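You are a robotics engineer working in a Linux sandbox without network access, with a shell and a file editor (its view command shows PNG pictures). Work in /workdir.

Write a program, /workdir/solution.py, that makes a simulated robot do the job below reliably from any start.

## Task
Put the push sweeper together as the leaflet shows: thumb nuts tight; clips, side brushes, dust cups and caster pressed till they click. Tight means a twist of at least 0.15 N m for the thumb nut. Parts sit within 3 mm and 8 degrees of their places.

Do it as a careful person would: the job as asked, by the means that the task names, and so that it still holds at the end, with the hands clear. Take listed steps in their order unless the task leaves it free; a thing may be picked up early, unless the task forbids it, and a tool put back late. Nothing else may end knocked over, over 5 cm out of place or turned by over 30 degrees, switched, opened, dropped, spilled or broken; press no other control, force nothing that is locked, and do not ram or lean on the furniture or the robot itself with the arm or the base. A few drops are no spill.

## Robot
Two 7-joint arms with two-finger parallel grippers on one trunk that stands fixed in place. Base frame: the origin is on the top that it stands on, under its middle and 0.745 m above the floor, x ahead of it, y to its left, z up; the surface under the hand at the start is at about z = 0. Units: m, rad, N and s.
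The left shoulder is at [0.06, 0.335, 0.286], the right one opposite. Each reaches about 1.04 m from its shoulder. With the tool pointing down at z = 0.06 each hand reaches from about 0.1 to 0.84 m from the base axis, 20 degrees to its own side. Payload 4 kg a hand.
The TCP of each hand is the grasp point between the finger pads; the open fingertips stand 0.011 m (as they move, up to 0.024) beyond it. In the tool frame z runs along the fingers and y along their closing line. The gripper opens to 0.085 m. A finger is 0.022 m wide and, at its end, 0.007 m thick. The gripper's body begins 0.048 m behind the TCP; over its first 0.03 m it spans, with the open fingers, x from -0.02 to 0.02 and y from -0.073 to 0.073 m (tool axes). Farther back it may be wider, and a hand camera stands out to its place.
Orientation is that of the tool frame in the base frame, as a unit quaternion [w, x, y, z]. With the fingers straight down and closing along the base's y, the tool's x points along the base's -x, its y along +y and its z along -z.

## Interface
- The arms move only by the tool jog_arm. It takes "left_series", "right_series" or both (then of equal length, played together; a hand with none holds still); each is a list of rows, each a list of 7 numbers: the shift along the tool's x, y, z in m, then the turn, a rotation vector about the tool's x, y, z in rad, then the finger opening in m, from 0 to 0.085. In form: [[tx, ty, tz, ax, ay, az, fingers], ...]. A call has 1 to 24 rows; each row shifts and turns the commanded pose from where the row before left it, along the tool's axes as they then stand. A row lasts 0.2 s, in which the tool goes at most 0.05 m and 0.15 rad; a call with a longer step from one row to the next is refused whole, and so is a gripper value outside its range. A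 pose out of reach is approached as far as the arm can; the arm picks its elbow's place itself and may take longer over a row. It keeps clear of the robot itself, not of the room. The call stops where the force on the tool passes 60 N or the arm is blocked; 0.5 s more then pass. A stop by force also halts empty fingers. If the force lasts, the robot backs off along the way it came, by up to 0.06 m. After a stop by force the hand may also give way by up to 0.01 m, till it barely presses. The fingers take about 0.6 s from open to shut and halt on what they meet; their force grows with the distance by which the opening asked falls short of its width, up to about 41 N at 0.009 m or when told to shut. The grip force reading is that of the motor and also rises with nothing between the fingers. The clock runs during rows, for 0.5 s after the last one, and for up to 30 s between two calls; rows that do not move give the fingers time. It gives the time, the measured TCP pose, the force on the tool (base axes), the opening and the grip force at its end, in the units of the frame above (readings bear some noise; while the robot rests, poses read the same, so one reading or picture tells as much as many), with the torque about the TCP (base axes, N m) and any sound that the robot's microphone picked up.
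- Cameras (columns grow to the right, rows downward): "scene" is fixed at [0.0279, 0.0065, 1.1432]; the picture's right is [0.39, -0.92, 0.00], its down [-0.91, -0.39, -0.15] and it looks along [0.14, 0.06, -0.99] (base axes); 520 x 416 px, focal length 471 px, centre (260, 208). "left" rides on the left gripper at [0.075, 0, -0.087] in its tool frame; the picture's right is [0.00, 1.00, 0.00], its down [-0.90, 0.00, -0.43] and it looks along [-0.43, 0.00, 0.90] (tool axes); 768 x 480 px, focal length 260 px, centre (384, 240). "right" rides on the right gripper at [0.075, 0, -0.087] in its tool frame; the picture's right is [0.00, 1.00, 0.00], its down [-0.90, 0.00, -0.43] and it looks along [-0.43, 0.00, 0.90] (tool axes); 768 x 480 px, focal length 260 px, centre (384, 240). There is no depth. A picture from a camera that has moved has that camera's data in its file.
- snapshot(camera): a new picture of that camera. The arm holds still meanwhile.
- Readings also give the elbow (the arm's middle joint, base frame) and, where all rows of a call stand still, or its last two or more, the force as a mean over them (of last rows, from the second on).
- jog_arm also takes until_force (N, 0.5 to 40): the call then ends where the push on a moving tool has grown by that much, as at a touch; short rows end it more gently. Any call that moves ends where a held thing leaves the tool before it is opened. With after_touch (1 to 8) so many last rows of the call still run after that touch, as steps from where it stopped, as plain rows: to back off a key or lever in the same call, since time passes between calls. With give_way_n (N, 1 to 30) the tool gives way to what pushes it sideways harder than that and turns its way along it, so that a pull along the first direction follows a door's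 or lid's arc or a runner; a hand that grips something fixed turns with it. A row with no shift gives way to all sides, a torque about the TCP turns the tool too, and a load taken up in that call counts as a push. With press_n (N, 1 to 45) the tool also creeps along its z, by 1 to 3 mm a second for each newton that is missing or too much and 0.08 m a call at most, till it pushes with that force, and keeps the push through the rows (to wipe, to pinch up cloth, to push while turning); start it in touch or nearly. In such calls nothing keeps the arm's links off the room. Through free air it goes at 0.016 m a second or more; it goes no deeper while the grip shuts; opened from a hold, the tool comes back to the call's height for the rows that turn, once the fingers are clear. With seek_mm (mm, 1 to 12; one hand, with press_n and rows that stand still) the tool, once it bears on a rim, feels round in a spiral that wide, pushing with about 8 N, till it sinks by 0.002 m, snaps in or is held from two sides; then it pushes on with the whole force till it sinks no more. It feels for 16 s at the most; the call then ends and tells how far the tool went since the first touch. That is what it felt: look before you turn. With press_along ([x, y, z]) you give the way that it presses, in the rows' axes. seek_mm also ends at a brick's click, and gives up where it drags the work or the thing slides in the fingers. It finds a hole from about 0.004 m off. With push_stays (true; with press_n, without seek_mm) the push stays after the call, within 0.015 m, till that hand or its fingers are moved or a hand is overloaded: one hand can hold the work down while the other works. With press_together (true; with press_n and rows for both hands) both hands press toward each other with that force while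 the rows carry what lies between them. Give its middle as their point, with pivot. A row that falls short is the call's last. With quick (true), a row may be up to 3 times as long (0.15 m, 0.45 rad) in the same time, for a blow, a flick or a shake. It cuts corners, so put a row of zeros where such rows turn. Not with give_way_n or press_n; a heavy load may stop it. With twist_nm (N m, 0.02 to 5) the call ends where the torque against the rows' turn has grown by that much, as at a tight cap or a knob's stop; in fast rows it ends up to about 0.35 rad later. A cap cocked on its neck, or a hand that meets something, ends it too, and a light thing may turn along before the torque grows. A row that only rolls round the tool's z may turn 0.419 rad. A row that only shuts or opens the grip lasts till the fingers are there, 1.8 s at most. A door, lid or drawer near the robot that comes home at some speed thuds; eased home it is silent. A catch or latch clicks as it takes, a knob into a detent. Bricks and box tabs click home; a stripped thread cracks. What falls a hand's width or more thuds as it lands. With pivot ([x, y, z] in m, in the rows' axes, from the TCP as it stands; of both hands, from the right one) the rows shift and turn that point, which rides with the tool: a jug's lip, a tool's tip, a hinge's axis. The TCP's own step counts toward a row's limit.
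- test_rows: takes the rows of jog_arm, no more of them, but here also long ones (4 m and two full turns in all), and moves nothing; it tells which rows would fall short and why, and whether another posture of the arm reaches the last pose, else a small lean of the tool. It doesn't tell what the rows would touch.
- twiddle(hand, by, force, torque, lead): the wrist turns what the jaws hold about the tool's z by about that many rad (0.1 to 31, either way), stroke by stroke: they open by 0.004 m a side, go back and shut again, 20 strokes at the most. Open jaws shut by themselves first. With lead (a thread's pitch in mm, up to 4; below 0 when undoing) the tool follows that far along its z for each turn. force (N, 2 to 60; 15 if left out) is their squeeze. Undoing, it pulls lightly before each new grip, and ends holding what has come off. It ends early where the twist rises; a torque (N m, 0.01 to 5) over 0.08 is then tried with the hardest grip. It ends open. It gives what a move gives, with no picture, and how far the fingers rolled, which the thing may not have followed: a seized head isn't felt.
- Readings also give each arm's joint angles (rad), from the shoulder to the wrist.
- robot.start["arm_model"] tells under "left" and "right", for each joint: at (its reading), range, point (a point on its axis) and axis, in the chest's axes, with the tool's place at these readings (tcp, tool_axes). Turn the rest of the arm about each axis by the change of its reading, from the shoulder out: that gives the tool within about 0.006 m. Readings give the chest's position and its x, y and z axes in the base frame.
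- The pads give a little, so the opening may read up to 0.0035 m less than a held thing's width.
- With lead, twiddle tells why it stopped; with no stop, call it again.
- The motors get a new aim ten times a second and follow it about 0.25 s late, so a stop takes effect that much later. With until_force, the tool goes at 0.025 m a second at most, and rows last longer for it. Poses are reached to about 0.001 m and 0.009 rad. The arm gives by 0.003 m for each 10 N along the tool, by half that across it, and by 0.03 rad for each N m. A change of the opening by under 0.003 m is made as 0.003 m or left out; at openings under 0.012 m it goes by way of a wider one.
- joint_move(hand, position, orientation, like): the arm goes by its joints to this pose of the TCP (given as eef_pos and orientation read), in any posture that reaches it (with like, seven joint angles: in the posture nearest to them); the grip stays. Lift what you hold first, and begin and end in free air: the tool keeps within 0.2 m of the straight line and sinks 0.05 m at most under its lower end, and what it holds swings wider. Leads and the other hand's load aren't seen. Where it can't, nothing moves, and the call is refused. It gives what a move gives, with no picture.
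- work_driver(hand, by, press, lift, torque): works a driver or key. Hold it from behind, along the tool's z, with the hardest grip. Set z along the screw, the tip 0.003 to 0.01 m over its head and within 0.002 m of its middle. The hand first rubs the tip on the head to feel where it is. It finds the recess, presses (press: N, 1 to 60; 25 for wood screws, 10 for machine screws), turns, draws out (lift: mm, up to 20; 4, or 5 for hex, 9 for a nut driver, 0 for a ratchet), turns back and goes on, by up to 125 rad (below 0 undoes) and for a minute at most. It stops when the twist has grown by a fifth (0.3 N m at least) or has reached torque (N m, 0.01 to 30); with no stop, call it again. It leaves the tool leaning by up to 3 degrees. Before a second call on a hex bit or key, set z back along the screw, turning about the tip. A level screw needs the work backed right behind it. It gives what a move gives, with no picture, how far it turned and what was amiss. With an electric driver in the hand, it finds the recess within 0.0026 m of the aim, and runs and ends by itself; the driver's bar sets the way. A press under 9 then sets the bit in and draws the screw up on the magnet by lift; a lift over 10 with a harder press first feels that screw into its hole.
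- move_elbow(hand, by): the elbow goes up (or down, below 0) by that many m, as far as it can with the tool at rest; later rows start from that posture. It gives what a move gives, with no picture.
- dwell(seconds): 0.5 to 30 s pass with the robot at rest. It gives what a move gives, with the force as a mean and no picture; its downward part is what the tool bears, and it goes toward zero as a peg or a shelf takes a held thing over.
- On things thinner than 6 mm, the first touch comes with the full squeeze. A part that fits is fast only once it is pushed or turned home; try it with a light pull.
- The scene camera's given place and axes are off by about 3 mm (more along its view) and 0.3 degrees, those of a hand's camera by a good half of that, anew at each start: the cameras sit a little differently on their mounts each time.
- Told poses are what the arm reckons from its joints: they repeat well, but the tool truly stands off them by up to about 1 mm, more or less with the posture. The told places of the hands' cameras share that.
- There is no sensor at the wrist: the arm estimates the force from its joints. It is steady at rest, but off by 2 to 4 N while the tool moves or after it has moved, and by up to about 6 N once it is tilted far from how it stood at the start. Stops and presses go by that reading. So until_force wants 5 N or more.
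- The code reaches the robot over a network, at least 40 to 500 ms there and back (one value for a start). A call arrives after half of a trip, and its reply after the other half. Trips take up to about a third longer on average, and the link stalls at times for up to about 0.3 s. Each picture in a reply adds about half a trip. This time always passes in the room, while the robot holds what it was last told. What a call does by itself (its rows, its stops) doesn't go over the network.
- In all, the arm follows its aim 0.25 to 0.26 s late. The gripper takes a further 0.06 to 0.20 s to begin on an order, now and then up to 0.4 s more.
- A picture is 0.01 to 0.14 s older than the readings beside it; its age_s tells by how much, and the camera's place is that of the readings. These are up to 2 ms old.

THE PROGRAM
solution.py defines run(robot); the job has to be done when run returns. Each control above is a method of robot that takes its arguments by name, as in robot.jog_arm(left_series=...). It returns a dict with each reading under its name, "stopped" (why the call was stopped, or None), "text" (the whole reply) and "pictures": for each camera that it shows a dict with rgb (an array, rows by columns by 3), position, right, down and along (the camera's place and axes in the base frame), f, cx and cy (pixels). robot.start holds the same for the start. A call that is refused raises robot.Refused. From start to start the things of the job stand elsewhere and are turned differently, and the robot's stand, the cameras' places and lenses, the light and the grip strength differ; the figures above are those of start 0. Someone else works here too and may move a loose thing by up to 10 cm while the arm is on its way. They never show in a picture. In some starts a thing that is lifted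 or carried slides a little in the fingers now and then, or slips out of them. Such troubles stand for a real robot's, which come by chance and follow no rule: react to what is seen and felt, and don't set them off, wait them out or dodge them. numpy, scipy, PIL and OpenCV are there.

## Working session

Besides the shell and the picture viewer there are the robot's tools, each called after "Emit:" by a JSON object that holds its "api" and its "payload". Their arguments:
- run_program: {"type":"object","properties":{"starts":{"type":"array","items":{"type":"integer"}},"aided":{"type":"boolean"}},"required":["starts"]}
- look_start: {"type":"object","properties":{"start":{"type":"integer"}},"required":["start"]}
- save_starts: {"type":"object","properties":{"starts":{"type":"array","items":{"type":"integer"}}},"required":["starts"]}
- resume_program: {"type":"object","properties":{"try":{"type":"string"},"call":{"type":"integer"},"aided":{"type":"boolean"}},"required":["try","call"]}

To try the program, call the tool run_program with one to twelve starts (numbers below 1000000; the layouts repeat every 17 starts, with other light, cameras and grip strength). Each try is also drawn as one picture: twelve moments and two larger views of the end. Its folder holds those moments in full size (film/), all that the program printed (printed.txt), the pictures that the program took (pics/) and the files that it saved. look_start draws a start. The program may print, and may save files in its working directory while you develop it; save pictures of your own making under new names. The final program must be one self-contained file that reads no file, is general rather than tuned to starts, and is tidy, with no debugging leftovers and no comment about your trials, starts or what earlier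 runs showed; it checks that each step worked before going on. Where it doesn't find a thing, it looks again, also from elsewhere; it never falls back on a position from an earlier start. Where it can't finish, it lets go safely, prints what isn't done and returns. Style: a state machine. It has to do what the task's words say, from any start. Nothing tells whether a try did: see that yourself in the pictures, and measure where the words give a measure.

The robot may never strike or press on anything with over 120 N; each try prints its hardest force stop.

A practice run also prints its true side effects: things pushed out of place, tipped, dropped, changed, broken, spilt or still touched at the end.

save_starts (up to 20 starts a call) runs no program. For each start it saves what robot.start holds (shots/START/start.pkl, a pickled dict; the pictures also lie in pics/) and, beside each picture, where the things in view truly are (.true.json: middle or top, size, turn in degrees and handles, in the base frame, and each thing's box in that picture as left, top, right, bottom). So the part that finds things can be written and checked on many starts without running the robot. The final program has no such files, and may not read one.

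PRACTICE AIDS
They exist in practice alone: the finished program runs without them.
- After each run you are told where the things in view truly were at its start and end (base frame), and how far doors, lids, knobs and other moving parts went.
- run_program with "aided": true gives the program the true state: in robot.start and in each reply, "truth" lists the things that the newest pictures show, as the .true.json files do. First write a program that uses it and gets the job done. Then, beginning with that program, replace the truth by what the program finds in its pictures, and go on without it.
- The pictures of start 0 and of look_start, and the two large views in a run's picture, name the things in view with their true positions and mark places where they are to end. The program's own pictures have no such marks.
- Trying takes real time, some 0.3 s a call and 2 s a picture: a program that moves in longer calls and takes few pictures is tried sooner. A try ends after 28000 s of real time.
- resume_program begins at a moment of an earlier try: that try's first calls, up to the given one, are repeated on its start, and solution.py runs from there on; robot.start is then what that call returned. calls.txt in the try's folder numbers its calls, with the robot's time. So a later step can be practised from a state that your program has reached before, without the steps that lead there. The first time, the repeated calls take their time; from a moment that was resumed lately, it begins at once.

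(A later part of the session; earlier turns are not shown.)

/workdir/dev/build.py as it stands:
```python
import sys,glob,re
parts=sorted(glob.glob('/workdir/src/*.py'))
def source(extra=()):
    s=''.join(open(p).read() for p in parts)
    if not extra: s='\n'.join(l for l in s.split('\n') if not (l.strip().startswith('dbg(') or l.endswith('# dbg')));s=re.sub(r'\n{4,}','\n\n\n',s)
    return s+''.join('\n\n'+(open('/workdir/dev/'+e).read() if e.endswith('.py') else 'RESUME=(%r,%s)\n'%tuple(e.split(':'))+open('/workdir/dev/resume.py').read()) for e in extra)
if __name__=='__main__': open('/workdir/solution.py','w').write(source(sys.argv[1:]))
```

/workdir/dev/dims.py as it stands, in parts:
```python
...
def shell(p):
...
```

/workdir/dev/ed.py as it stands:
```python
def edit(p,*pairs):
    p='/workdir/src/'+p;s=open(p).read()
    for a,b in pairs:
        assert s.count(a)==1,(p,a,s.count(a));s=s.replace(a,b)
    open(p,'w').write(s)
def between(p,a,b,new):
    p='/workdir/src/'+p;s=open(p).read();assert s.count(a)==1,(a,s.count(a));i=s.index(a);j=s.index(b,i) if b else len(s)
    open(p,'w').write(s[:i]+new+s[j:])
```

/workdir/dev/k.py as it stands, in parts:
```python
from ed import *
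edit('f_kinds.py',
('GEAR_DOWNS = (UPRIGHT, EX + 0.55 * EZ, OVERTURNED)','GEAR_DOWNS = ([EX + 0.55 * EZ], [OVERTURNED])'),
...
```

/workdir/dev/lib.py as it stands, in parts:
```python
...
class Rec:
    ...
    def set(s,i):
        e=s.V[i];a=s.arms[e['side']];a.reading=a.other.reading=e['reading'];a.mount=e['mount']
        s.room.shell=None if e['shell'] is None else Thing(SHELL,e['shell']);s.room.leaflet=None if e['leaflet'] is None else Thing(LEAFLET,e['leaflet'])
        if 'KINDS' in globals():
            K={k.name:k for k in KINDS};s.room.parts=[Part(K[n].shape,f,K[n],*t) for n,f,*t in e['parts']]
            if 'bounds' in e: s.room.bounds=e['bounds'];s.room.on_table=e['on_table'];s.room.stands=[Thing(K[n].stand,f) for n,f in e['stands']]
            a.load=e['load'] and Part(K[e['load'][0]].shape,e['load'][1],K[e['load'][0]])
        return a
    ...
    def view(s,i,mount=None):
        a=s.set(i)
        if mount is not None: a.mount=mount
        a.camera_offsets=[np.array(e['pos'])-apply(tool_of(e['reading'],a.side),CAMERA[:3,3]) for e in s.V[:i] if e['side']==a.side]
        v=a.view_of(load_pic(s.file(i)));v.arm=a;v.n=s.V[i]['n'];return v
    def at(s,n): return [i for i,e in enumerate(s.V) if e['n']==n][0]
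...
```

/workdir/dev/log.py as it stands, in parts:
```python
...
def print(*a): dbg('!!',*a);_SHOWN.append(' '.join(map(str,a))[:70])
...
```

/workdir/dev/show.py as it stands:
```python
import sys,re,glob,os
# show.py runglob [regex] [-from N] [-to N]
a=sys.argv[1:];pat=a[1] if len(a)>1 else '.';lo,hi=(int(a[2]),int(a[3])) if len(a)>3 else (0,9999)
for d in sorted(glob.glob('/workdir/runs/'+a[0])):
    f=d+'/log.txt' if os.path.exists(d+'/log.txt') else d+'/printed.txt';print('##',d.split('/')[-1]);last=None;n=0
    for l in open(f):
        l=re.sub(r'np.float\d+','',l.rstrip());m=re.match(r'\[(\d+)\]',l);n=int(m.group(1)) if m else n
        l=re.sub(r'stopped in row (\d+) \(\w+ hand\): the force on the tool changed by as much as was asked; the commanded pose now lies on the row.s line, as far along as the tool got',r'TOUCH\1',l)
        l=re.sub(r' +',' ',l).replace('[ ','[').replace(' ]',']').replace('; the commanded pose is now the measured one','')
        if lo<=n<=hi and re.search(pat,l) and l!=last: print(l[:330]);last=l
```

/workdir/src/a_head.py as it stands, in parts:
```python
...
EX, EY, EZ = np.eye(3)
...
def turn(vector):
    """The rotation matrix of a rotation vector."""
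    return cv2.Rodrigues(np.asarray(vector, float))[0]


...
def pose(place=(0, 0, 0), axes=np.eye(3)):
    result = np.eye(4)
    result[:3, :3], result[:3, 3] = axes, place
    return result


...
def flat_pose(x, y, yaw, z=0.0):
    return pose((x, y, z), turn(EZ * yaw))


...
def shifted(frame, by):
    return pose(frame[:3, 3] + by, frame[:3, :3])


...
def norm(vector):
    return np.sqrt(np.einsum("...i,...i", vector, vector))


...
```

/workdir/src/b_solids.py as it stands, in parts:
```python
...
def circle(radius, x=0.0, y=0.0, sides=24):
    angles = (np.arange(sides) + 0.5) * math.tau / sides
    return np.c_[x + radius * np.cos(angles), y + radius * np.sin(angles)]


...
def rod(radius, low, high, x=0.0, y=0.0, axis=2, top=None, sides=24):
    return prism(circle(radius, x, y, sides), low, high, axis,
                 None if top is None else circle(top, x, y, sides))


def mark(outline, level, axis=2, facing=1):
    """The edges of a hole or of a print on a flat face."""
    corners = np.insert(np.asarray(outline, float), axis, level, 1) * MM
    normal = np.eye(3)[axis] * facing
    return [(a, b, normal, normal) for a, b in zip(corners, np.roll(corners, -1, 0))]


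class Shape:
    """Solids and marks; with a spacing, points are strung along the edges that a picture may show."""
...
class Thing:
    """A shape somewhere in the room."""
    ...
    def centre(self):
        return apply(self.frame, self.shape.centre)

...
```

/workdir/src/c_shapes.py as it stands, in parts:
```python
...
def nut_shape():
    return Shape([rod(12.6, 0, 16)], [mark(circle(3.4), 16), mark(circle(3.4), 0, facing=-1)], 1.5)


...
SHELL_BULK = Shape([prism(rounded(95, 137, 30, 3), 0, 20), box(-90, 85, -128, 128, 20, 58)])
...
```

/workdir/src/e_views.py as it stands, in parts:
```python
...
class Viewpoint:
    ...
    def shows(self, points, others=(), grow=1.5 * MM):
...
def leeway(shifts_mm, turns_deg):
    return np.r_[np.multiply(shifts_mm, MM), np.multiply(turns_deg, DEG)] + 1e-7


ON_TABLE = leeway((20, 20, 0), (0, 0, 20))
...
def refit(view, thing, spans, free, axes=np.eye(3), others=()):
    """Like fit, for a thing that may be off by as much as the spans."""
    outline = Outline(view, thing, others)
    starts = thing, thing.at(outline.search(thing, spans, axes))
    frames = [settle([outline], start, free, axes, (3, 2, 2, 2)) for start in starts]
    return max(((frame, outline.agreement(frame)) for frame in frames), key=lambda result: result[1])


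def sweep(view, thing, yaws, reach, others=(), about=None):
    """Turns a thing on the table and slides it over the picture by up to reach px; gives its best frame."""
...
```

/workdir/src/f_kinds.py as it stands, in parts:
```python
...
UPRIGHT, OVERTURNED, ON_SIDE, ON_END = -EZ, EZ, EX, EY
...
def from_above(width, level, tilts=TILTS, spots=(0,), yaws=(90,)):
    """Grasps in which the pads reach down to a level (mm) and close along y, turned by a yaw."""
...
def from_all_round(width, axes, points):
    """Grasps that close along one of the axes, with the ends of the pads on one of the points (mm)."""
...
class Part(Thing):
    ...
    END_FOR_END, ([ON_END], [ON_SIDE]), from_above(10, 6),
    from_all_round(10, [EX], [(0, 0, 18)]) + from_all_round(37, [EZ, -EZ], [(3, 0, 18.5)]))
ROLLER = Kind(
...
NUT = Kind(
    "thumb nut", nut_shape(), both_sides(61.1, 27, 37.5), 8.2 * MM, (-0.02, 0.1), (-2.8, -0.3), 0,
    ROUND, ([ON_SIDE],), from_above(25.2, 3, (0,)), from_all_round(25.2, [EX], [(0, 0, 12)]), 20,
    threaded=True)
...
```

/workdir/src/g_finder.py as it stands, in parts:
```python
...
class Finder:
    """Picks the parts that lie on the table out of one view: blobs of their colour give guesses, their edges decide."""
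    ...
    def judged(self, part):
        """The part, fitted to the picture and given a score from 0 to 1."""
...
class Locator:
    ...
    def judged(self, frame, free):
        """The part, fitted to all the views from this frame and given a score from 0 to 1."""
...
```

```bash
cd /workdir && cat src/g_finder.py
```

```text
# ---------------------------------------------------------------- finding the parts

def disc(radius):
    return cv2.getStructuringElement(cv2.MORPH_ELLIPSE, (2 * radius + 1,) * 2)


def silhouette(view, thing, solids=slice(None)):
    """A window of the picture round a thing, and the pixels in it that these of its solids cover."""
    around = view.project(thing.corners)
    low = np.clip(around.min(0) - 9, 0, PICTURE_SIZE - 1).astype(int)
    high = np.clip(around.max(0) + 11, low + 1, PICTURE_SIZE).astype(int)
    mask = np.zeros((high - low)[::-1], np.uint8)
    for solid in thing.shape.solids[solids]:
        pixels = np.clip(np.round(view.project(apply(thing.frame, solid.corners))), -9999, 9999) - low
        cv2.fillConvexPoly(mask, cv2.convexHull(np.int32(pixels)), 1)
    return np.s_[low[1]:high[1], low[0]:high[0]], mask


def paint_of(view, kind, shade):
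    """The pixels that have about the colour of such a part."""
    if not kind.is_grey:
        hue = np.arctan2(view.tint[..., 1], view.tint[..., 0])
        return (norm(view.tint) > 0.19) & (np.abs(hue - math.atan2(*kind.tint[::-1])) < 16 * DEG)
    return (norm(view.tint - np.multiply(kind.tint, kind.is_dark)) <= 0.19) & (shade > kind.shade[0]) & (shade < kind.shade[1])


def ends_match(view, caster):
    """1 if the caster's ball glints and its bore is dark, as far as they are in sight; less if not."""
    def brightness(points):
        return view.sample(view.bright, view.project(apply(caster.frame, points)))

    eye = apply(inverse(caster.frame), view.eye)
    ball = np.array([(*spot, z) for radius, z in ((6.5, 22), (4.5, 24.5), (2, 25.8)) for spot in circle(radius)]) * MM
    ball = ball[~caster.shape.hides(eye, ball, -MM)]
    bore, rim = (brightness(np.insert(circle(radius), 2, 0, 1) * MM) for radius in (2, 7.5))
    glint = np.ptp(brightness(ball)) if len(ball) > 20 else 1
    depth = np.median(rim) - bore.max() if unit(eye)[2] < -0.35 else 1
    return np.interp(glint, (0.15, 0.45), (0.75, 1)) * np.interp(depth, (0, 0.15), (0.75, 1))


def ways_to_lie(kind):
    """Each rest of a part, with the yaws that tell its looks apart."""
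    for rest in [pose((0, 0, kind.perch or 0))] * bool(kind.perch) + kind.rests:
        period = kind.period if abs(rest[2, 2]) > 0.99 else math.tau
        yield rest, np.arange(0, period + 1e-3, np.clip(2.5 * MM / kind.shape.radius, 2 * DEG, period / 4 + 1e-2))


class Finder:
    """Picks the parts that lie on the table out of one view: blobs of their colour give guesses, their edges decide."""

    def __init__(self, view, others, kinds=KINDS):
        self.view, self.others, self.kinds = view, others, kinds
        pixels = np.mgrid[2:PICTURE_SIZE[1]:4, 2:PICTURE_SIZE[0]:4].reshape(2, -1)[::-1].T
        ground = view.on_level(pixels, 0.005)
        near = norm(ground - view.eye) < min(0.75, 2.4 * view.eye[2])
        clear = (view.shows(ground, others, 3 * MM) & near).reshape(PICTURE_SIZE[::-1] // 4)
        self.clear = cv2.resize(np.uint8(clear), tuple(PICTURE_SIZE), interpolation=cv2.INTER_NEAREST) > 0
        self.free = self.clear.copy()
        coarse = np.uint8(np.clip(np.exp(view.bright[2::4, 2::4]) * 110, 1, 255))
        coarse[~clear] = (np.indices(clear.shape).sum(0) % 2 * 255)[~clear]
        table = cv2.medianBlur(coarse, 2 * int(0.02 * view.focal / view.eye[2]) + 1)
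        self.shade = view.bright - np.log(np.clip(cv2.resize(table, tuple(PICTURE_SIZE)), 10, 128) / 110)
        detail = cv2.GaussianBlur(self.shade, (0, 0), 0.8) - cv2.GaussianBlur(self.shade, (0, 0), 2.5)
        self.busy = np.abs(detail) > 0.035 + 0.5 * view.grain
        self.paints = {kind: paint_of(view, kind, self.shade) for kind in KINDS}
        grey, soft = norm(view.tint) <= 0.19, cv2.GaussianBlur(view.tint, (0, 0), 1.5)
        for kind in (NUT, WHEEL):           # darker than the shadows round about
            width = int(np.clip(1.6 * kind.shape.radius * view.focal / view.eye[2], 10, 60))
            around = cv2.morphologyEx(self.shade, cv2.MORPH_CLOSE, np.ones((2 * width + 1,) * 2, np.uint8))
            self.paints[kind] &= self.shade < np.minimum(around, 0) - 0.35
        blueness, brighter = soft[..., 1] - soft[..., 0], cv2.GaussianBlur(self.shade, (0, 0), 1.5) > 0.1
        self.paints[CUP] = (norm(view.tint) <= 0.26) & (blueness > 0.06)
        self.cores = {CUP: (blueness > 0.1, brighter), **dict.fromkeys((NUT, WHEEL), (self.shade < -0.9, self.shade < -0.6))}
        self.paints[SMALL_GEAR] = self.paints[CASTER] = grey & (
            cv2.morphologyEx(np.uint8(self.busy), cv2.MORPH_CLOSE, disc(3)) > 0)

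    def guesses(self, kind):
        """The middle of each blob that has about the size of such a part, and how far from it to search (px)."""
        size = np.sort(np.ptp(np.vstack([solid.corners for solid in kind.shape.solids[kind.painted]]), axis=0))
        found = []
        for core in (*self.cores.get(kind, ()), True):
            paint = np.uint8(self.paints[kind] & self.free & core)
            _, _, stats, middles = cv2.connectedComponentsWithStats(cv2.morphologyEx(paint, cv2.MORPH_OPEN, disc(1)))
            for area, middle in zip(stats[1:, cv2.CC_STAT_AREA], middles[1:]):
                place = self.view.on_level(middle, 0.015)
                scale = self.view.focal / ((place - self.view.eye) @ self.view.frame[:3, 2])
                reach = int(np.clip(0.3 * size[2] * scale, 6, SWEEP_REACH))
                if 0.3 * size[0] * size[2] < area / scale ** 2 < 3.5 * size[1] * size[2] and all(
                        norm(middle - other) > 0.6 * reach for _, other, _ in found):
                    found.append((area / scale ** 2, middle, reach))
        return [guess[1:] for guess in sorted(found, key=lambda guess: -guess[0])[:12]]

    def judged(self, part):
        """The part, fitted to the picture and given a score from 0 to 1."""
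        view, kind = self.view, part.kind
        outline = Outline(view, part, self.others, 400)
        frame = settle([outline], part, ON_TABLE, reaches=(3, 2, 2))
        if part.shape.radius > 0.048 and len(outline) >= 8 and abs(frame[2, 1]) < 0.3:
            slid = [frame @ pose(EY * by) for by in np.arange(-0.4, 0.4, 0.0125) * part.shape.radius]
            part = part.at(max(slid, key=outline.agreement))
            outline = Outline(view, part, self.others, 400)
            frame = settle([outline], part, ON_TABLE, reaches=(3, 2, 2))
        part = Part(kind.shape, frame, kind, seen_from=float(norm(part.centre - view.eye)))
        window, whole = silhouette(view, part)
        inside = (cv2.erode(silhouette(view, part, kind.painted)[1], disc(1)) > 0) & self.clear[window]
        ring = (cv2.dilate(whole, disc(8)) > cv2.dilate(whole, disc(4))) & self.free[window]
        if inside.sum() < 30 or ring.sum() < 30 or outline.share < 0.7:
            return part
        shade, tint = np.median(self.shade[window][inside]), np.median(view.tint[window][inside], 0)
        paint = self.paints[kind][window] & (np.abs(self.shade[window] - shade) < (0.15 if kind is CUP else math.inf))
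        crowding = (self.busy[window] | paint if kind.is_grey and kind is not CUP else paint)[ring].mean()
        part.score = outline.agreement(frame) * (1 - max(0, crowding - 0.15) * (0.5 if kind.perch else 1))
        shadow = min(np.median(self.shade[window][ring]), 0)
        part.score *= np.clip(1 + 4 * min(shade - shadow - kind.shade[0], kind.shade[1] - shade), 0, 1)
        if kind.is_grey:
            part.score *= np.clip(2 - norm(tint - kind.tint) / (0.15 if kind.is_dark else 0.07), 0, 1)
        else:
            part.score *= min(1, paint[inside].mean() / 0.75, norm(tint) / norm(np.array(kind.tint)) / 0.6)
        if kind in (ROLLER, WHEEL) and part.is_upright:
            red, blue = view.tint[window][ring].T
            on_wood = np.mean((red > 0.05) & (blue < -0.1)) > 0.08
            part.score *= 1 if on_wood == bool(part.stand) else 0.75
        part.score *= ends_match(view, part) if kind is CASTER else 1
        return part

    def best_at(self, kind, middle, reach):
        """The way in which such a part lies at this pixel, if it does."""
        best = None
        for order, (rest, yaws) in enumerate(ways_to_lie(kind)):
            part = Part(kind.shape, rest, kind)
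            part.frame = shifted(rest, self.view.on_level(middle, part.centre[2]) - part.centre)
            part = max((self.judged(part.at(sweep(self.view, part, some, reach, self.others)))
                        for some in np.array_split(yaws, 2 if yaws[-1] > 5 else 1)), key=lambda p: p.score)
            part.score *= 0.96 if order and kind is not CASTER else 1
            if best is None or part.score > best.score:
                best = part
            if (order or not kind.perch) and (best.score > 0.85 or best.score < 0.12 and kind.is_grey):
                break
        return best

    def misses(self, part):
        """Whether the part is not there, although the view shows its spot plainly."""
        view = self.view
        if part.askew or norm(part.centre - view.eye) > np.clip(part.seen_from, 0.35, 0.5):
            return False
        plain = view.shows(part.corners[::5], self.others).mean() > 0.9 and view.sample(self.clear, view.project(part.centre))
        if plain and part.is_sure:
            return refit(view, part, leeway((4, 4, 0), (0, 0, 4)), ON_TABLE, others=self.others)[1] < 0.27
        return plain and self.judged(part).score < part.kind.doubt - 0.05

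    def parts(self, known=()):
        """All the parts that the view shows; those that are known are also tried where they lay."""
        known = [part for part in known if not part.askew and self.view.shows(part.centre[None], self.others)[0]]
        found, candidates = [], []

        def accept(least):
            for part in sorted(candidates, key=lambda p: -p.score):
                window, whole = silhouette(self.view, part)
                if part.score > least and self.free[window][(whole > 0) & self.clear[window]].mean() > 0.5:
                    found.append(part)
                    self.free[window][cv2.dilate(whole, disc(3)) > 0] = False

        for kinds in ([k for k in KINDS if not k.is_grey], (COVER, CUP), (WHEEL,), (NUT, SMALL_GEAR, CASTER)):
            candidates += [self.judged(part) for part in known if part.kind in kinds]
            candidates += [self.best_at(kind, *guess) for kind in kinds if kind in self.kinds
                           for guess in self.guesses(kind)]
            accept(0.6 if kinds[0].is_grey else 0.45)
        accept(0.4)
        return found


def lattice(half, step):
    """Offsets within half a box's size."""
    return np.stack(np.meshgrid(*[np.arange(-(h // step), h // step + 0.5) * step for h in half]), -1).reshape(-1, 3)


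class Locator:
    """Finds one part in several views at once, where one view can't tell how it lies."""

    UNKNOWN = 0.3

    def __init__(self, kind, views, others):
        self.kind, self.views, self.others = kind, views, others
        self.paints = [self.paint_in(view) for view in views]
        self.chance = np.random.default_rng(0)
        body = Shape(kind.shape.solids[kind.painted])
        flesh = self.chance.uniform(body.low, body.high, (3000, 3))
        flesh = flesh[(body.distance(flesh) < -0.7 * MM)]
        self.flesh = flesh[:600][np.argsort(-norm(flesh[:600] - body.centre))[:400:5]]

    def paint_in(self, view):
        """1 where the picture has the part's colour and nothing known has it, 0 where it has another."""
        kind, lighter = self.kind, view.bright + np.where(view.bright < -0.4, 0.4, 0) * (self.kind.shade[1] > 0)
        paint = np.float32(paint_of(view, kind, lighter))
        alike = [part for part in self.others if isinstance(part, Part) and (
            part.kind is kind or part.kind.is_grey and kind.is_grey
            and min(kind.shade[1], part.kind.shade[1]) > max(kind.shade[0], part.kind.shade[0]))]
        telling = np.full(paint.shape, not (kind.is_grey and kind.shade[0] < 0 < kind.shade[1]))
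        for thing in self.others:
            window, mask = silhouette(view, thing)
            telling[window] |= mask > 0
        for thing in alike:
            window, mask = silhouette(view, thing)
            telling[window] &= cv2.dilate(mask, disc(2)) == 0
        paint[~telling] *= self.UNKNOWN
        window, mask = silhouette(view, view.blockers[0])
        paint[window][cv2.dilate(mask, disc(3)) > 0] = self.UNKNOWN
        return paint

    def votes(self, points, paints):
        return np.mean([view.sample(paint, view.project(points)) for view, paint in zip(self.views, paints)], 0)

    def outlines(self, part, most):
        return [outline for outline in (Outline(view, part, self.others, most) for view in self.views) if len(outline) >= 8]

    def slid(self, frame, offsets):
        """The frame, moved by the offset that brings its outlines nearest to edges, with a rough score."""
        part = Thing(self.kind.shape, frame)
        scores, shares = np.zeros(len(offsets)), 0.5
        for outline in self.outlines(part, 160):
            shifts = outline.view.project(part.centre + offsets) - outline.view.project(part.centre)
            scores, shares = scores + outline.share * outline.slid(frame, np.round(shifts).astype(int)), shares + outline.share
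        return scores.max() / shares, shifted(frame, offsets[scores.argmax()])

    def judged(self, frame, free):
        """The part, fitted to all the views from this frame and given a score from 0 to 1."""
        kind = self.kind
        part = Part(kind.shape, frame, kind, studied=True)
        part.frame = settle(self.outlines(part, 250), part, free, reaches=(5, 4, 3))
        if 0 < kind.period < math.pi:
            spins = spins_about(EZ, np.linspace(0, kind.period / DEG, 30 if kind is BRUSH else 5, endpoint=False))
            part.frame = max((self.slid(part.frame @ spin, np.zeros((1, 3))) for spin in spins), key=lambda s: s[0])[1]
        part.frame = settle(self.outlines(part, 400), part, free, reaches=(3, 2, 2))
        outlines, flesh = self.outlines(part, 400), apply(part.frame, self.flesh)
        shares = np.array([outline.share for outline in outlines])
        if shares.sum() > 1:
            agreements = [outline.agreement(part.frame) * (ends_match(outline.view, part) if kind is CASTER else 1)
                          for outline in outlines]
            paint = np.concatenate([view.sample(paint, view.project(flesh[view.shows(flesh, self.others)]))
                                    for view, paint in zip(self.views, self.paints)] + [[0]])
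            sunk = -min([thing.distance(flesh).min() for thing in self.others] + [part.corners[:, 2].min()])
            part.score = shares @ agreements / shares.sum() * min(1, np.mean(paint > 0) / 0.75)
            part.score *= np.interp(sunk, (1.5 * MM, 5 * MM), (1, 0.5))
            part.seen_from = min(norm(view.eye - part.centre) for view in self.views)
        return part

    def best_of(self, frames, offsets, free, count):
        trials = sorted((self.slid(frame, offsets) for frame in frames), key=lambda trial: -trial[0])[:count]
        return max((self.judged(frame, free) for _, frame in trials), key=lambda part: part.score)

    def at_rest(self, near):
        """The part in one of its rests on the table, close to a point."""
        frames = [flat_pose(0, 0, yaw) @ rest for rest, yaws in ways_to_lie(self.kind) for yaw in yaws]
        frames = [shifted(frame, (near - apply(frame, self.kind.shape.centre)) * (1, 1, 0)) for frame in frames]
        return self.best_of(frames, lattice((0.0125, 0.0125, 0), MM), leeway((5, 5, 0.7), (0.5, 0.5, 10)), 10)

    def askew(self, cells):
        """The part in any pose, where its colour shows among these points."""
        votes, found = self.votes(cells, [cv2.GaussianBlur(paint, (0, 0), 4) for paint in self.paints]), []
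        while not found or len(found) < 3 and votes.max() > 0.4 and max(part.score for part in found) < 0.6:
            peak = cells[votes.argmax()]
            votes[norm(cells - peak) < 0.025] = 0
            found.append(self.best_of(self.filling(peak), lattice((0.0045,) * 3, 1.5 * MM), leeway((5,) * 3, (15,) * 3), 20))
        part = max(found, key=lambda part: part.score)
        part.askew = True
        return part

    def filling(self, point):
        """Various frames in which the part holds this point and is covered by its colour in all the views."""
        paints, draw = [cv2.GaussianBlur(paint, (0, 0), 1.5) for paint in self.paints], self.chance
        flesh = self.flesh - self.kind.shape.centre

        def merit(axes, centres):
            points = flesh @ axes.transpose(0, 2, 1) + centres[:, None]
            return self.votes(points, paints).mean(1) + 30 * np.minimum(points[..., 2].min(1), 0)

        axes = Rotation.from_quat(draw.normal(size=(4000, 4))).as_matrix()
        centres = point - np.einsum("nij,nj->ni", axes, draw.choice(flesh, len(axes))) * draw.uniform(size=(len(axes), 1))
        merits = merit(axes, centres)
        axes, centres, merits = (array[np.argsort(-merits)[:300]] for array in (axes, centres, merits))
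        for scale in np.geomspace(4 * MM, 0.7 * MM, 40):
            turns = Rotation.from_rotvec(draw.normal(0, 0.6 * scale / self.kind.shape.radius, centres.shape))
            trial = turns.as_matrix() @ axes, centres + draw.normal(0, 0.6 * scale, centres.shape)
            new = merit(*trial)
            better = new > merits
            axes[better], centres[better], merits[better] = trial[0][better], trial[1][better], new[better]
        frames, symmetry = [], self.kind.spins[:, :3, :3]
        for k in np.argsort(-merits):
            if len(frames) < 60 and all(np.sum((f[:3, :3] @ symmetry) * axes[k], (1, 2)).max() < 2.93 for f in frames):
                frames.append(pose(centres[k] - axes[k] @ self.kind.shape.centre, axes[k]))
        return frames
```

```bash
cd /workdir && cat src/j_scout.py; sed -n 100,235p src/e_views.py
```

```text
# ---------------------------------------------------------------- keeping track of what is on the table

SEEN_IN_PASSING = leeway((10, 10, 0.7), (0.25, 0.25, 10))
ELBOW_ROOM, LEAST_ROOM = 0.105, 0.06


class Scout:
    """Looks round with the hands' cameras and keeps the room's list of things up to date."""

    def __init__(self, room, arms):
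        self.room, self.arms = room, arms
        self.cells = table_grid(0.03)[0]
        self.unseen = np.zeros(len(self.cells))
        self.surroundings = ELBOW_ROOM
        self.dismissed, self.has_lost_shell = [], False

    def stake_out(self, thing, radius):
        """A thing shows that there is table under it and room about it."""
        self.room.widen(thing.centre if isinstance(thing, Part) else thing.corners, radius)
        self.room.on_table = np.vstack([self.room.on_table, thing.corners[::7, :2]])

    # ---- what one view tells

    def track_shell(self, view, others=()):
        """Fits the shell to the view, as far as that shows it."""
        shell, hiding = self.room.shell, self.room.fitted + list(others)
        shell = shell.at(flat_pose(*shell.frame[:2, 3], yaw_of(shell.frame)))
        share = view.shows(apply(shell.frame, SHELL.points[::20]), others).mean()
        if share < 0.05:
            return

        def fitted_from(frame):
            return refit(view, shell.at(frame), leeway((5, 5, 0), (0, 0, 2)), SEEN_IN_PASSING, others=hiding)

        frame, agreement = fitted_from(shell.frame)
        if agreement < 0.55 and share > 0.15:
            fingers = apply(view.told @ inverse(CAMERA), np.zeros(3))
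            moved, better = max((fitted_from(sweep(view, shell, np.arange(-15, 15.1, 1.5) * DEG, 19, hiding, about))
                                 for about in (shell.centre, fingers)), key=lambda result: result[1])
            frame, agreement = (moved, better) if better > agreement + 0.05 else (frame, agreement)
        dbg('  shell', round(share, 2), round(agreement, 2), off(frame, shell.frame)) if agreement < 0.55 or norm(frame - shell.frame)[:3].max() > 0.02 else 0
        if agreement > 0.42:
            self.room.shell = shell.at(frame)
        elif share > 0.15:
            self.has_lost_shell = True
            raise Setback("the shell doesn't show where it should be")

    def find_shell_again(self):
        """Looks for the shell from higher up, round about where it last was."""
        room, views = self.room, []
        probes = room.shell.centre + lattice((0.24, 0.24, 0), 0.04)

        def merit(viewpoint):
            novelty = min([norm(view.eye - viewpoint.eye) for view in views] + [0.2])
            return viewpoint.shows(probes).mean() * novelty

        for _ in range(4):
            views.append(self.best_view(
                self.arms, lambda arm: arm.postures_about(room.shell.centre, 700, (0, 0.15), (0.2, 0.3), 0.3), merit))
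            frame, agreement = find_shell(views, [part for part in room.parts if part.fitted], room.fixtures())
            dbg('  found shell', round(agreement, 2), off(frame, room.shell.frame))
            if agreement > 0.45:
                room.shell, self.has_lost_shell = Thing(SHELL, frame), False
                return self.stake_out(room.shell, LEAST_ROOM)
        raise Setback("the shell is not to be found")

    def notice(self, view, held=()):
        """Takes in all that a view shows; gives the score of each part that is in it."""
        room = self.room
        self.track_shell(view, held)
        finder = Finder(view, [Thing(SHELL_BULK, room.shell.frame), *held], room.wanted)
        scores = {}
        for sighting in filter(self.is_likely, finder.parts(room.loose)):
            part = self.take_in(sighting, view.eye)
            if part:
                scores[part] = sighting.score
        for part in room.loose:
            if part not in scores and finder.misses(part):
                dbg('  missed', part.kind.name, part.centre, round(part.evidence, 2))
                room.parts.remove(part)
            elif part in scores and part.is_sure:
                self.stake_out(part, self.surroundings)
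        self.unseen[self.covered_by(view)] *= 0.1
        dbg('  notice', [f'{p.kind.name[:7]}{s:.2f}' + '^' * (not p.is_upright) for p, s in scores.items()])
        return scores

    def is_likely(self, part):
        foot = part.centre[None] * (1, 1, 0) + EZ * MM
        things = self.room.fixtures() + [arm.chain.column() for arm in self.arms] + self.room.stands * (not part.kind.perch)
        return all(thing.distance(foot)[0] > 0 for thing in things)

    def take_in(self, new, eye):
        """Merges a sighting with what is known to lie there; gives the part that it stands for, if any."""
        rivals = [old for old in self.room.loose if old.overlaps(new)]
        part = max((old for old in rivals if old.kind is new.kind), key=lambda old: old.trust, default=new)
        if any(old is not part and (old.studied or old.trust + 0.3 * old.evidence > new.trust + 0.3 * part.evidence)
               for old in rivals):
            return None
        self.room.parts = [old for old in self.room.parts if old not in rivals] + [part]
        if all(norm(eye - other) > 0.03 for other in part.eyes):
            part.evidence = min(part.evidence + max(new.score - new.kind.doubt, 0), 1)
            part.eyes += (eye,)
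        shift, twist = part.offset_from(new.frame)
        is_near = new.seen_from < 0.3
        if part.studied and not (is_near and shift > 7 * MM and new.score > new.kind.doubt + 0.15):
            return part
        if twist > 25 * DEG and 0.7 * part.trust < new.trust < part.trust / 0.7:
            part.evidence = min(part.evidence, 0.3)
        if is_near or new.trust > part.trust:
            part.move_to(new.frame)
            part.score, part.seen_from, part.studied, part.askew = new.score, new.seen_from, False, False
        return part

    # ---- looking for things

    def covered_by(self, viewpoint):
        """The cells of the table that a camera sees well."""
        distances = norm(self.cells - viewpoint.eye)
        seen = (distances < 0.5) & (viewpoint.eye[2] > 0.6 * distances) & (self.unseen > 0)
        seen[seen] = viewpoint.shows(self.cells[seen], [Thing(SHELL_BULK, self.room.shell.frame)], 0.015)
        return seen

    def doubt(self, around, spread):
        """Marks the table about a point as wanting a look."""
        cells, room = self.cells, self.room
        near = np.min([norm((cells - arm.chain.shoulder)[:, :2]) for arm in self.arms], 0) < 0.8
        free = np.all([thing.distance(cells + EZ * 0.01) > 0.01 for thing in room.fixtures() + room.clutter()], 0)
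        before = apply(inverse(room.leaflet.frame), cells)[:, 0] < 0.2
        want = np.exp(-(norm((cells - around)[:, :2]) / spread) ** 2) * near * free * before
        self.unseen = np.maximum(self.unseen, want * (want > 0.1))

    def best_view(self, arms, draw, merit):
        """Takes a picture from the best of the postures that are drawn for these arms."""
        choices = []
        for arm in arms:
            postures, tools = draw(arm)
            free = arm.margin(postures, with_other=False) > 0 if len(postures) else []
            for posture, tool in zip(postures[free][:80], tools[free]):
                viewpoint = Viewpoint(tool @ CAMERA, arm.blockers(posture, tool, FULL_OPEN, with_other=False))
                effort = 0.4 * arm.parked + 0.03 * np.abs(posture - arm.posture).max()
                choices.append((merit(viewpoint) * (1 - effort), arm, tool))
        if not choices:
            raise Setback("there is no room to take a look")
        _, arm, tool = max(choices, key=lambda choice: choice[0])
        arm.other.park([tool])
        arm.grip = arm.grip if arm.load else FULL_OPEN
        arm.travel(tool)
        if not arm.load:
            arm.set_grip(FULL_OPEN)
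        return arm.look()

    def look_round(self, arms=None):
        """Takes in the view that shows most of what has not been seen."""
        self.notice(self.best_view(
            arms or self.arms, lambda arm: arm.postures_about(arm.chain.shoulder, 1800, (0.15, 0.6), (0.2, 0.3), 0.5),
            lambda viewpoint: self.unseen @ self.covered_by(viewpoint)))

    def views_of(self, point, spread, count=3):
        """Near views of what lies about a point, from different sides."""
        probes, views = point + lattice((spread, spread, 0), spread / 2), []
        hiding = [thing for thing in self.room.obstacles() if thing.distance(point[None])[0] > 5 * MM]

        def merit(viewpoint):
            novelty = min([angle_between(view.eye - point, viewpoint.eye - point) for view in views] + [50 * DEG])
            steepness = min(unit(viewpoint.eye - point)[2], 0.85)
            shown = viewpoint.shows(probes, hiding, 6 * MM).mean()
            return (shown * steepness) ** 2 * (novelty + 0.1) / max(norm(viewpoint.eye - point), 0.19 + spread / 2)

        for _ in range(count):
            views.append(self.best_view(
                self.arms, lambda arm: arm.postures_about(point, 700, (0, 0.22), (0.08, 0.18), 0.45), merit))
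            self.track_shell(views[-1])
        return views

    def accept(self, part):
        """Enters a part that has been found in several views, unless it shows too poorly."""
        dbg('  located', part.kind.name, round(part.score, 2), part.centre, 'up', part.frame[2, :3], 'askew' * part.askew)
        if part.score < max(part.kind.doubt - 0.1, 0.3) or any(
                old.kind is part.kind and old.overlaps(part) for old in self.room.fitted):
            return False
        part.evidence = 0.5
        self.room.parts = [old for old in self.room.parts if old.fitted or old.studied or not old.overlaps(part)] + [part]
        self.stake_out(part, self.surroundings)
        return True

    def study(self, part):
        """Settles from several sides what a part is, and how it lies."""
        room, kind = self.room, part.kind
        part.evidence = min(part.evidence, 0.3)
        self.dismissed.append(part)
        views = self.views_of(part.centre, 0.7 * part.shape.radius)
        room.parts.remove(part)
        others = [thing for thing in room.obstacles() if thing.distance(part.centre[None], 0.15)[0] < 0.15]
        alike = [k for k in room.wanted if k is kind or {k, kind} == {SMALL_GEAR, CASTER}]
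        found = max((Locator(k, views, others).at_rest(part.centre) for k in alike), key=lambda p: p.score)
        if found.score < 0.5 and any(thing.distance(found.corners).min() < 8 * MM for thing in others):
            leaning = Locator(kind, views, others).askew(part.centre + lattice((0.025, 0.025, 0.02), 4 * MM))
            found = leaning if leaning.score > found.score + 0.08 else found
        if self.accept(found):
            self.dismissed.remove(part)
        else:
            for view in views:
                self.notice(view)

    def rummage(self, kind, point, spread):
        """Looks for a part that may have come to lie on other things or in the shell."""
        point = point * (1, 1, 0) + EZ * 0.03
        views = self.views_of(point, 0.7 * spread, 4)
        others = [thing for thing in self.room.obstacles() if thing.distance(point[None], 0.3)[0] < 2 * spread]
        found = Locator(kind, views, others).askew(point + lattice((spread, spread, 0.025), 5 * MM))
        if not self.accept(found):
            for view in views:
                self.notice(view)

    def at_place(self, part, views):
        """The part as the views show it at or straight above the place where it is meant to be, or None."""
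        kind, hiding = part.kind, self.room.fitted + [self.room.shell]
        half = min(kind.entry, 10 * MM) / 2
        raised = part.at(shifted(part.frame, EZ * (half - MM)))
        outlines = [Outline(view, raised, hiding) for view in views]
        spans = np.r_[0, 0, half + MM, 0, 0, min(kind.period / 2, 0.3) * (kind.spins is ROUND)]
        frames = [settle(outlines, part.at(start), leeway((0.5, 0.5, 3), (2, 2, 5)), reaches=(3, 2, 2))
                  for start in [part.frame] + [outline.search(raised, spans) for outline in outlines]]
        agreements = [np.mean([outline.agreement(frame) for outline in outlines]) for frame in frames]
        best = np.argmax(np.add(agreements, 0.03 * (np.arange(len(frames)) == 0)))
        found = replace(part, frame=frames[best], score=agreements[best], evidence=0.5, studied=True)
        dbg('  placed', kind.name, len(views), np.round(agreements, 2), off(found.frame, part.frame))
        return found if found.score > 0.4 and found.height_over(part.frame) is not None else None

    def calibrate(self, arm):
        """Finds how the camera sits on its hand, by looking at the shell from all sides."""
        room, views = self.room, []
        for height, heading in ((0.16, 0), (0.1, 90), (0.16, 180), (0.1, 270)):
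            tools = np.array([room.shell.frame @ flat_pose(x, y, (heading + off) * DEG) @ pose((0.02, 0, height), DOWN)
                              for x, y in ((0, 0), (0, 0.07), (0, -0.07), (0.07, 0), (-0.07, 0))
                              for off in (0, -20, 20, -40, 40)])
            postures, slack = arm.chain.solve(tools)
            usable = (slack > 0.1) & (arm.margin(postures, with_other=False) > 0)
            if usable.any():
                arm.other.park([tools[usable.argmax()]])
                arm.travel(tools[usable.argmax()])
                views.append(arm.look())
        if len(views) < 2:
            raise Setback(f"the {arm.side} hand can't get over the shell")
        frame, mount = find_shell(views)[0], arm.mount
        for _ in range(2):
            mount, frame, agreement = calibrate(views, Thing(SHELL, frame), mount)
        dbg('calibrated', arm.side, len(views), (mount[:3, 3] / MM).round(2), (turn_of(mount) / MM).round(1), round(agreement, 2))
        room.shell = Thing(SHELL, frame)
        if agreement < 0.35:
            raise Setback(f"the {arm.side} camera's views of the shell don't agree")
        arm.mount, arm.calibrated = mount, True
        return views
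        return self.edge_maps


class Outline:
    """The points on a thing's edges that a view shows."""

    def __init__(self, view, thing, others=(), most=2500):
        self.view, shape = view, thing.shape
        facing = shape.in_sight(apply(inverse(thing.frame), view.eye))
        facing = facing[::1 + len(facing) // most]
        chosen = facing[view.shows(apply(thing.frame, shape.points[facing]), others)]
        self.share = len(chosen) / max(len(facing), 1)
        self.points, self.steps = shape.points[chosen], shape.tangents[chosen] * shape.lengths[chosen, None]

    def __len__(self):
        return len(self.points)

    def drawn(self, frame):
        """Pixels, normals and the lengths of edge (px) that they stand for."""
        pixels = self.view.project(apply(frame, self.points))
        along = (self.view.project(apply(frame, self.points + 0.1 * self.steps)) - pixels) * 10
        return pixels, unit(along)[:, ::-1] * (1, -1), np.minimum(norm(along), 4)

    def rates(self, frame, normals, about):
        """How fast the points move along their normals (px), for shifts and for turns about a point."""
        points = apply(frame, self.points)
        local = apply(inverse(self.view.frame), points)
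        pull = np.c_[normals, -np.sum(normals * local[:, :2], 1) / local[:, 2]] * self.view.focal / local[:, 2:]
        pull = pull @ self.view.frame[:3, :3].T
        return np.c_[pull, np.cross(points - about, pull)]

    def misfit(self, frame, reach, about):
        """Gaps to the picture's edges (px), their weights and their rates."""
        pixels, normals, lengths = self.drawn(frame)
        gaps, strength = self.view.nearest_edges(pixels, normals, reach)
        return gaps, strength * lengths / 3, self.rates(frame, normals, about)

    def search(self, thing, spans, axes=np.eye(3)):
        """Tries a whole grid of small shifts and turns, within spans along and about these axes."""
        if len(self) < 8:
            return thing.frame
        basis = np.kron(np.eye(2), axes)
        pixels, normals, lengths = self.drawn(thing.frame)
        rates = self.rates(thing.frame, normals, thing.centre) @ basis
        counts = np.minimum(np.round(spans * np.sqrt(np.mean(rates ** 2, 0)) / 0.7), 10).astype(int)
        moves = np.stack(np.meshgrid(*[np.arange(-n, n + 1) / max(n, 1) for n in counts]), -1).reshape(-1, 6)
        some = slice(None, None, 1 + len(self) // 500)
        offsets = np.float32(rates[some] * spans) @ np.float32(moves.T)
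        reach = int(min(np.abs(offsets).max(), 40)) + 2
        strength = np.float32(self.view.edges_across(pixels[some], normals[some], reach)[1])
        strength = cv2.GaussianBlur(strength, (9, 1), 1.8)
        steps = np.clip(np.round(2 * (offsets + reach)).astype(np.int32), 0, 4 * reach)
        scores = lengths[some] @ np.take_along_axis(strength, steps, 1) * (1 - 0.04 * np.sum(moves ** 2, 1))
        return nudged(thing.frame, basis @ (moves[scores.argmax()] * spans), thing.centre)

    def slid(self, frame, shifts):
        """Roughly how well the outline lies on edges, for each of these shifts over the picture (whole px)."""
        maps, (pixels, normals, lengths) = self.view.edges_facing(), self.drawn(frame)
        strides = np.array([1, maps.shape[2]])
        facing = np.round(np.arctan2(normals[:, 1], normals[:, 0]) * 8 / math.pi).astype(int) % 8
        spots = (np.clip(np.round(pixels).astype(int), 0, PICTURE_SIZE - 1) + SWEEP_REACH) @ strides + facing * maps[0].size
        return np.float32(lengths / lengths.sum()) @ maps.take(spots[:, None] + np.clip(shifts, -SWEEP_REACH, SWEEP_REACH) @ strides)

    def agreement(self, frame):
        """The share of the outline that lies on edges of the picture."""
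        if len(self) < 8:
            return 0.0
        pixels, normals, lengths = self.drawn(frame)
        gaps, strength = self.view.nearest_edges(pixels, normals, 2)
        return float(lengths @ (strength * np.exp(-0.5 * (gaps / 0.8) ** 2)) / lengths.sum())


def robust_step(gaps, weights, rates, stiffness, so_far, scale):
    """The step that closes the gaps, disregarding odd ones, against springs that pull back to the first guess."""
    step = np.zeros(rates.shape[1])
    for _ in range(5):
        trust = weights / (1 + ((gaps - rates @ step) / scale) ** 2) ** 2
        step = np.linalg.solve(rates.T @ (rates * trust[:, None]) + np.diag(stiffness),
                               rates.T @ (trust * gaps) - stiffness * so_far)
    return step


def leeway(shifts_mm, turns_deg):
    return np.r_[np.multiply(shifts_mm, MM), np.multiply(turns_deg, DEG)] + 1e-7


ON_TABLE = leeway((20, 20, 0), (0, 0, 20))
UNCALIBRATED = leeway((20, 20, 4), (0.6, 0.6, 20))


def settle(outlines, thing, free, axes=np.eye(3), reaches=(4, 3, 2, 2)):
    """Moves a thing onto the edges in the views of its outlines, within a leeway along and about these axes."""
    frame, about = thing.frame, thing.centre
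    basis, moved = np.kron(np.eye(2), axes), np.zeros(6)
    outlines = [outline for outline in outlines if len(outline) >= 8]
    for reach in reaches if outlines else ():
        gaps, weights, rates = map(np.concatenate, zip(*(outline.misfit(frame, reach, about) for outline in outlines)))
        moved = moved + robust_step(gaps, weights, rates @ basis, free ** -2, moved, 0.3 * reach)
        frame = nudged(thing.frame, basis @ moved, about)
    return frame


def fit(view, thing, free=ON_TABLE, axes=np.eye(3), others=()):
    """A thing's frame, fitted to the picture, and how well it agrees with it."""
    outline = Outline(view, thing, others)
    frame = settle([outline], thing, free, axes)
    return frame, outline.agreement(frame)


def refit(view, thing, spans, free, axes=np.eye(3), others=()):
    """Like fit, for a thing that may be off by as much as the spans."""
    outline = Outline(view, thing, others)
    starts = thing, thing.at(outline.search(thing, spans, axes))
    frames = [settle([outline], start, free, axes, (3, 2, 2, 2)) for start in starts]
    return max(((frame, outline.agreement(frame)) for frame in frames), key=lambda result: result[1])


def sweep(view, thing, yaws, reach, others=(), about=None):
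    """Turns a thing on the table and slides it over the picture by up to reach px; gives its best frame."""
    centre = thing.centre if about is None else np.r_[about[:2], thing.centre[2]]
    span = np.arange(-reach, reach + 1, 1 + reach // 10)
    shifts = np.stack(np.meshgrid(span, span), -1).reshape(-1, 2)
    best, best_frame, outline, outline_yaw = -1, thing.frame, None, math.inf
    for yaw in yaws:
        frame = nudged(thing.frame, np.r_[0, 0, 0, 0, 0, yaw], centre)
        if abs(yaw - outline_yaw) > 20 * DEG:
            outline, outline_yaw = Outline(view, thing.at(frame), others, 300), yaw
        if len(outline) < 8:
            continue
        scores = outline.slid(frame, shifts)
        if scores.max() > best:
            best = scores.max()
            best_frame = shifted(frame, view.on_level(view.project(centre) + shifts[scores.argmax()], centre[2]) - centre)
    return best_frame
```

```bash
cd /workdir/dev && cat > t49.py <<'EOF'
from lib import *
import lib;lib.dbg=lambda *a:None
r=Rec('021_start57')
def V(n): return r.view(min(range(len(r.V)),key=lambda i:abs(r.V[i]['n']-n)))
vs=[V(n) for n in (521,523,525)]
res=[]
for R in (6.5,7,7.5,8):
  for h in (2,3,4,5,6):
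    sh=Shape([rod(12.6,h,16),rod(R,0,h)],[mark(circle(3.4),16),mark(circle(3.4),0,facing=-1)],1.5)
    t=Thing(sh,pose((0.529,-0.341,0.016),turn(EX*math.pi)))
    a=[refit(v,t,leeway((4,4,0),(0,0,0)),ON_TABLE)[1] for v in vs]
    res.append((np.mean(a),R,h,np.round(a,2)))
for x in sorted(res,key=lambda x:-x[0])[:6]:print(x)
EOF
python t49.py; python show.py '021_start38' 'PLAN large|PLAN comb'
```

```text
(np.float64(0.738587352574271), 8, 4, array([0.76, 0.77, 0.69]))
(np.float64(0.7168300510384172), 7.5, 4, array([0.77, 0.74, 0.64]))
(np.float64(0.7140468340025122), 8, 5, array([0.75, 0.76, 0.63]))
(np.float64(0.7021967423293297), 8, 3, array([0.75, 0.73, 0.63]))
(np.float64(0.6972580677828927), 7.5, 3, array([0.77, 0.72, 0.6 ]))
(np.float64(0.684774241090249), 7.5, 5, array([0.75, 0.72, 0.58]))
## 021_start38
[161] PLAN large gear left 3.16 [0.061 0.087 0.011] [0.162 0.42 0.019] w 14.0 lean 30 30
[190] PLAN large gear right 4.51 staged [0.042 -0.465 0.019] w 14.0 lean 45 45
[201] PLAN large gear right 4.42 staged [0.045 -0.464 0.019] w 14.0 lean 45 45
[227] PLAN large gear right 0.5 [0.061 -0.087 0.011] [0.36 -0.27 0.019] w 14.0 lean 0 0
[257] PLAN comb right 0.4 [0.016 0. 0.004] [0.31 0.224 0.018] w 10.0 lean 0 0
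```

```bash
cd /workdir/dev && python - <<'EOF'
from ed import *
edit('c_shapes.py',("Shape([rod(12.6, 0, 16)], [mark","Shape([rod(12.6, 4, 16), rod(8, 0, 4)], [mark"))
edit('f_kinds.py',("ROUND, ([ON_SIDE],), from_above(25.2, 3, (0,)), from_all_round(25.2, [EX], [(0, 0, 12)]), 20,","ROUND, ([ON_SIDE], [OVERTURNED]), from_above(25.2, 3, (0,)), from_all_round(25.2, [EX], [(0, 0, 11)]), 20,"),
("from_all_round(10, [EX], [(0, 0, 18)]) + from_all_round(37","from_all_round(10, [EX], [(0, y, 18) for y in (-34, 0, 34)]) + from_all_round(37"))
EOF
python t48.py 021_start45 250 comb
cat > t50.py <<'EOF'
from lib import *
import lib;lib.dbg=lambda *a:None
# upright against overturned nut in near views
for run in sys.argv[1:]:
  for d in sorted(glob.glob('/workdir/runs/'+run)):
    r=Rec(d.split('/')[-1]);out=[]
    for i,e in enumerate(r.V):
        if e['n']>900: break
        r.set(i)
        if e['load']: continue
        for p in r.room.loose:
            if p.kind is NUT and p.is_sure and norm(p.centre-e['pos'])<0.26:
                v=r.view(i)
                if not v.shows(p.centre[None])[0]: continue
                f=Finder(v,[Thing(SHELL_BULK,r.room.shell.frame)])
                sc=[]
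                for rest in (NUT.rests[0],NUT.rests[2]):
                    q=Part(NUT.shape,flat_pose(*p.centre[:2],0)@rest,NUT);q.frame=shifted(q.frame,(p.centre-q.centre)*(1,1,0))
                    sc.append(f.judged(q.at(sweep(v,q,[0],8))).score)
                out.append(f"{e['n']}:{sc[0]:.2f}/{sc[1]:.2f}"+'!'*(sc[1]*0.96>sc[0]))
    print(d[-11:],' '.join(out))
EOF
python t50.py '021_*' '015_*'
```

```text
shell [ 0.243 -0.1    0.022] bounds [0.644 0.614 0.547 0.508 0.36  0.2   0.2   0.28  0.526 0.743 0.792 0.773]
comb [0.162 0.299 0.018] 1 False [0. 0. 1.] 147.5276500414286
left 480 pass reach,walls,robot,table [ 24 313 132 432] all 0
  best reach [-0.242  0.     0.005  0.001] z [-0.139 -0.218 -0.966] y [-0.844  0.537  0.   ] [-0.389  0.136  0.     2.613 -0.258  0.624  2.755]
  best walls [ 0.059 -0.117  0.018  0.001] z [-0.38  -0.597 -0.707] y [ 0.844 -0.537 -0.   ] [-0.626  0.566  0.     2.412 -0.329  0.939 -0.075]
  best robot [ 0.022  0.079 -0.006  0.001] z [ 0.38   0.597 -0.707] y [-0.844  0.537  0.   ] [1.741 0.596 0.    2.455 0.366 0.869 0.045]
right 480 pass reach,walls,robot,table [303 480  49 357] all 6
  best reach [0.071 0.101 0.002 0.001] z [ 0.38   0.597 -0.707] y [-0.844  0.537  0.   ] [ 1.671  0.691 -0.     1.991 -1.171 -0.495 -2.526]
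  best walls [0.055 0.101 0.002 0.001] z [ 0.38   0.597 -0.707] y [-0.844  0.537  0.   ] [ 1.671  0.703 -0.     1.993 -1.149 -0.5   -2.551]
  best robot [0.043 0.1   0.005 0.001] z [ 0.38   0.597 -0.707] y [-0.844  0.537  0.   ] [ 1.679  0.698 -0.     2.006 -1.144 -0.507 -2.565]
  best table [0.029 0.1   0.003 0.001] z [ 0.38   0.597 -0.707] y [-0.844  0.537  0.   ] [ 1.682  0.702 -0.     2.013 -1.131 -0.513 -2.584]Traceback (most recent call last):
  File "/workdir/dev/t50.py", line 20, in <module>
    out.append(f"{e['n']}:{sc[0]:.2f}/{sc[1]:.2f}"+'!'*(sc[1]*0.96>sc[0]))
                                                   ~~~^^~~~~~~~~~~~~~~~~~
TypeError: can't multiply sequence by non-int of type 'numpy.bool'
```

```bash
cd /workdir/dev && sed -i "s/'!'\*(sc\[1\]\*0.96>sc\[0\])/'!'*int(sc[1]*0.96>sc[0])/" t50.py && python t50.py '021_*' '015_*'
```

```text
021_start38 103:0.95/0.50 201:0.79/0.39 260:0.90/0.49 262:0.92/0.42 289:0.89/0.45 328:0.71/0.29 360:0.71/0.35 362:0.00/0.00 523:0.88/0.49 525:0.60/0.25 731:0.73/0.40 733:0.67/0.28
021_start42 87:0.26/0.08 89:0.63/0.31 154:0.26/0.12 245:0.80/0.41 252:0.93/0.57 265:0.58/0.32 268:0.37/0.09 545:0.70/0.38 547:0.64/0.29 571:0.69/0.40 573:0.63/0.27 806:0.38/0.19 814:0.62/0.28 816:0.42/0.18 841:0.85/0.48 843:0.75/0.34
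021_start43 172:0.94/0.61 174:0.84/0.50 177:0.96/0.62 395:0.73/0.36 459:0.93/0.52 461:0.92/0.42 699:0.79/0.39 701:0.77/0.31 726:0.81/0.45 728:0.75/0.32
021_start44 25:0.70/0.50 167:0.00/0.00 198:0.76/0.37 443:0.80/0.38 445:0.79/0.45 447:0.80/0.40 688:0.78/0.42 690:0.39/0.18 713:0.77/0.43 715:0.77/0.37
021_start45 107:0.74/0.36 109:0.68/0.22 193:0.83/0.46 221:0.00/0.00 223:0.71/0.28 225:0.54/0.23 387:0.94/0.52 397:0.89/0.39
021_start57 44:0.78/0.39 46:0.73/0.33 187:0.91/0.46 189:0.93/0.37 310:0.79/0.41 382:0.81/0.36 384:0.69/0.31 504:0.83/0.42 506:0.36/0.13 523:0.70/0.77! 525:0.33/0.45!
/015_start0 46:0.87/0.44 48:0.66/0.22 137:0.84/0.43 139:0.78/0.30 225:0.79/0.39 227:0.63/0.27 256:0.77/0.45 417:0.50/0.15 419:0.73/0.35 425:0.40/0.13 427:0.56/0.17 448:0.60/0.25 453:0.92/0.45 455:0.81/0.28 531:0.45/0.24 544:0.85/0.47 546:0.50/0.21 609:0.81/0.43 620:0.79/0.42 622:0.80/0.34 648:0.49/0.25 659:0.54/0.29 661:0.33/0.15
/015_start2 41:0.84/0.39 43:0.79/0.30 112:0.96/0.54 114:0.87/0.37 257:0.82/0.33 259:0.60/0.20 313:0.88/0.51 380:0.90/0.41 382:0.72/0.25 474:0.76/0.38 483:0.82/0.42 485:0.91/0.37 556:0.90/0.49 564:0.88/0.46 566:0.82/0.36 635:0.00/0.00 637:0.00/0.00
/015_start3 31:0.69/0.34 71:0.00/0.00 73:0.00/0.00 96:0.80/0.43 98:0.69/0.28 183:0.90/0.50 185:0.91/0.50 272:0.82/0.44 274:0.72/0.36 298:0.69/0.20 400:0.86/0.44 499:0.77/0.43 510:0.69/0.36 512:0.04/0.05!
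/015_start5 54:0.87/0.46 56:0.00/0.00 80:0.93/0.50 139:0.80/0.39 141:0.67/0.33 157:0.82/0.41 159:0.66/0.31 190:0.93/0.57 279:0.93/0.52 312:0.80/0.38 314:0.83/0.34 369:0.91/0.46 476:0.00/0.00 510:0.83/0.44 518:0.92/0.49 520:0.58/0.23 636:0.91/0.53 638:0.52/0.21
```

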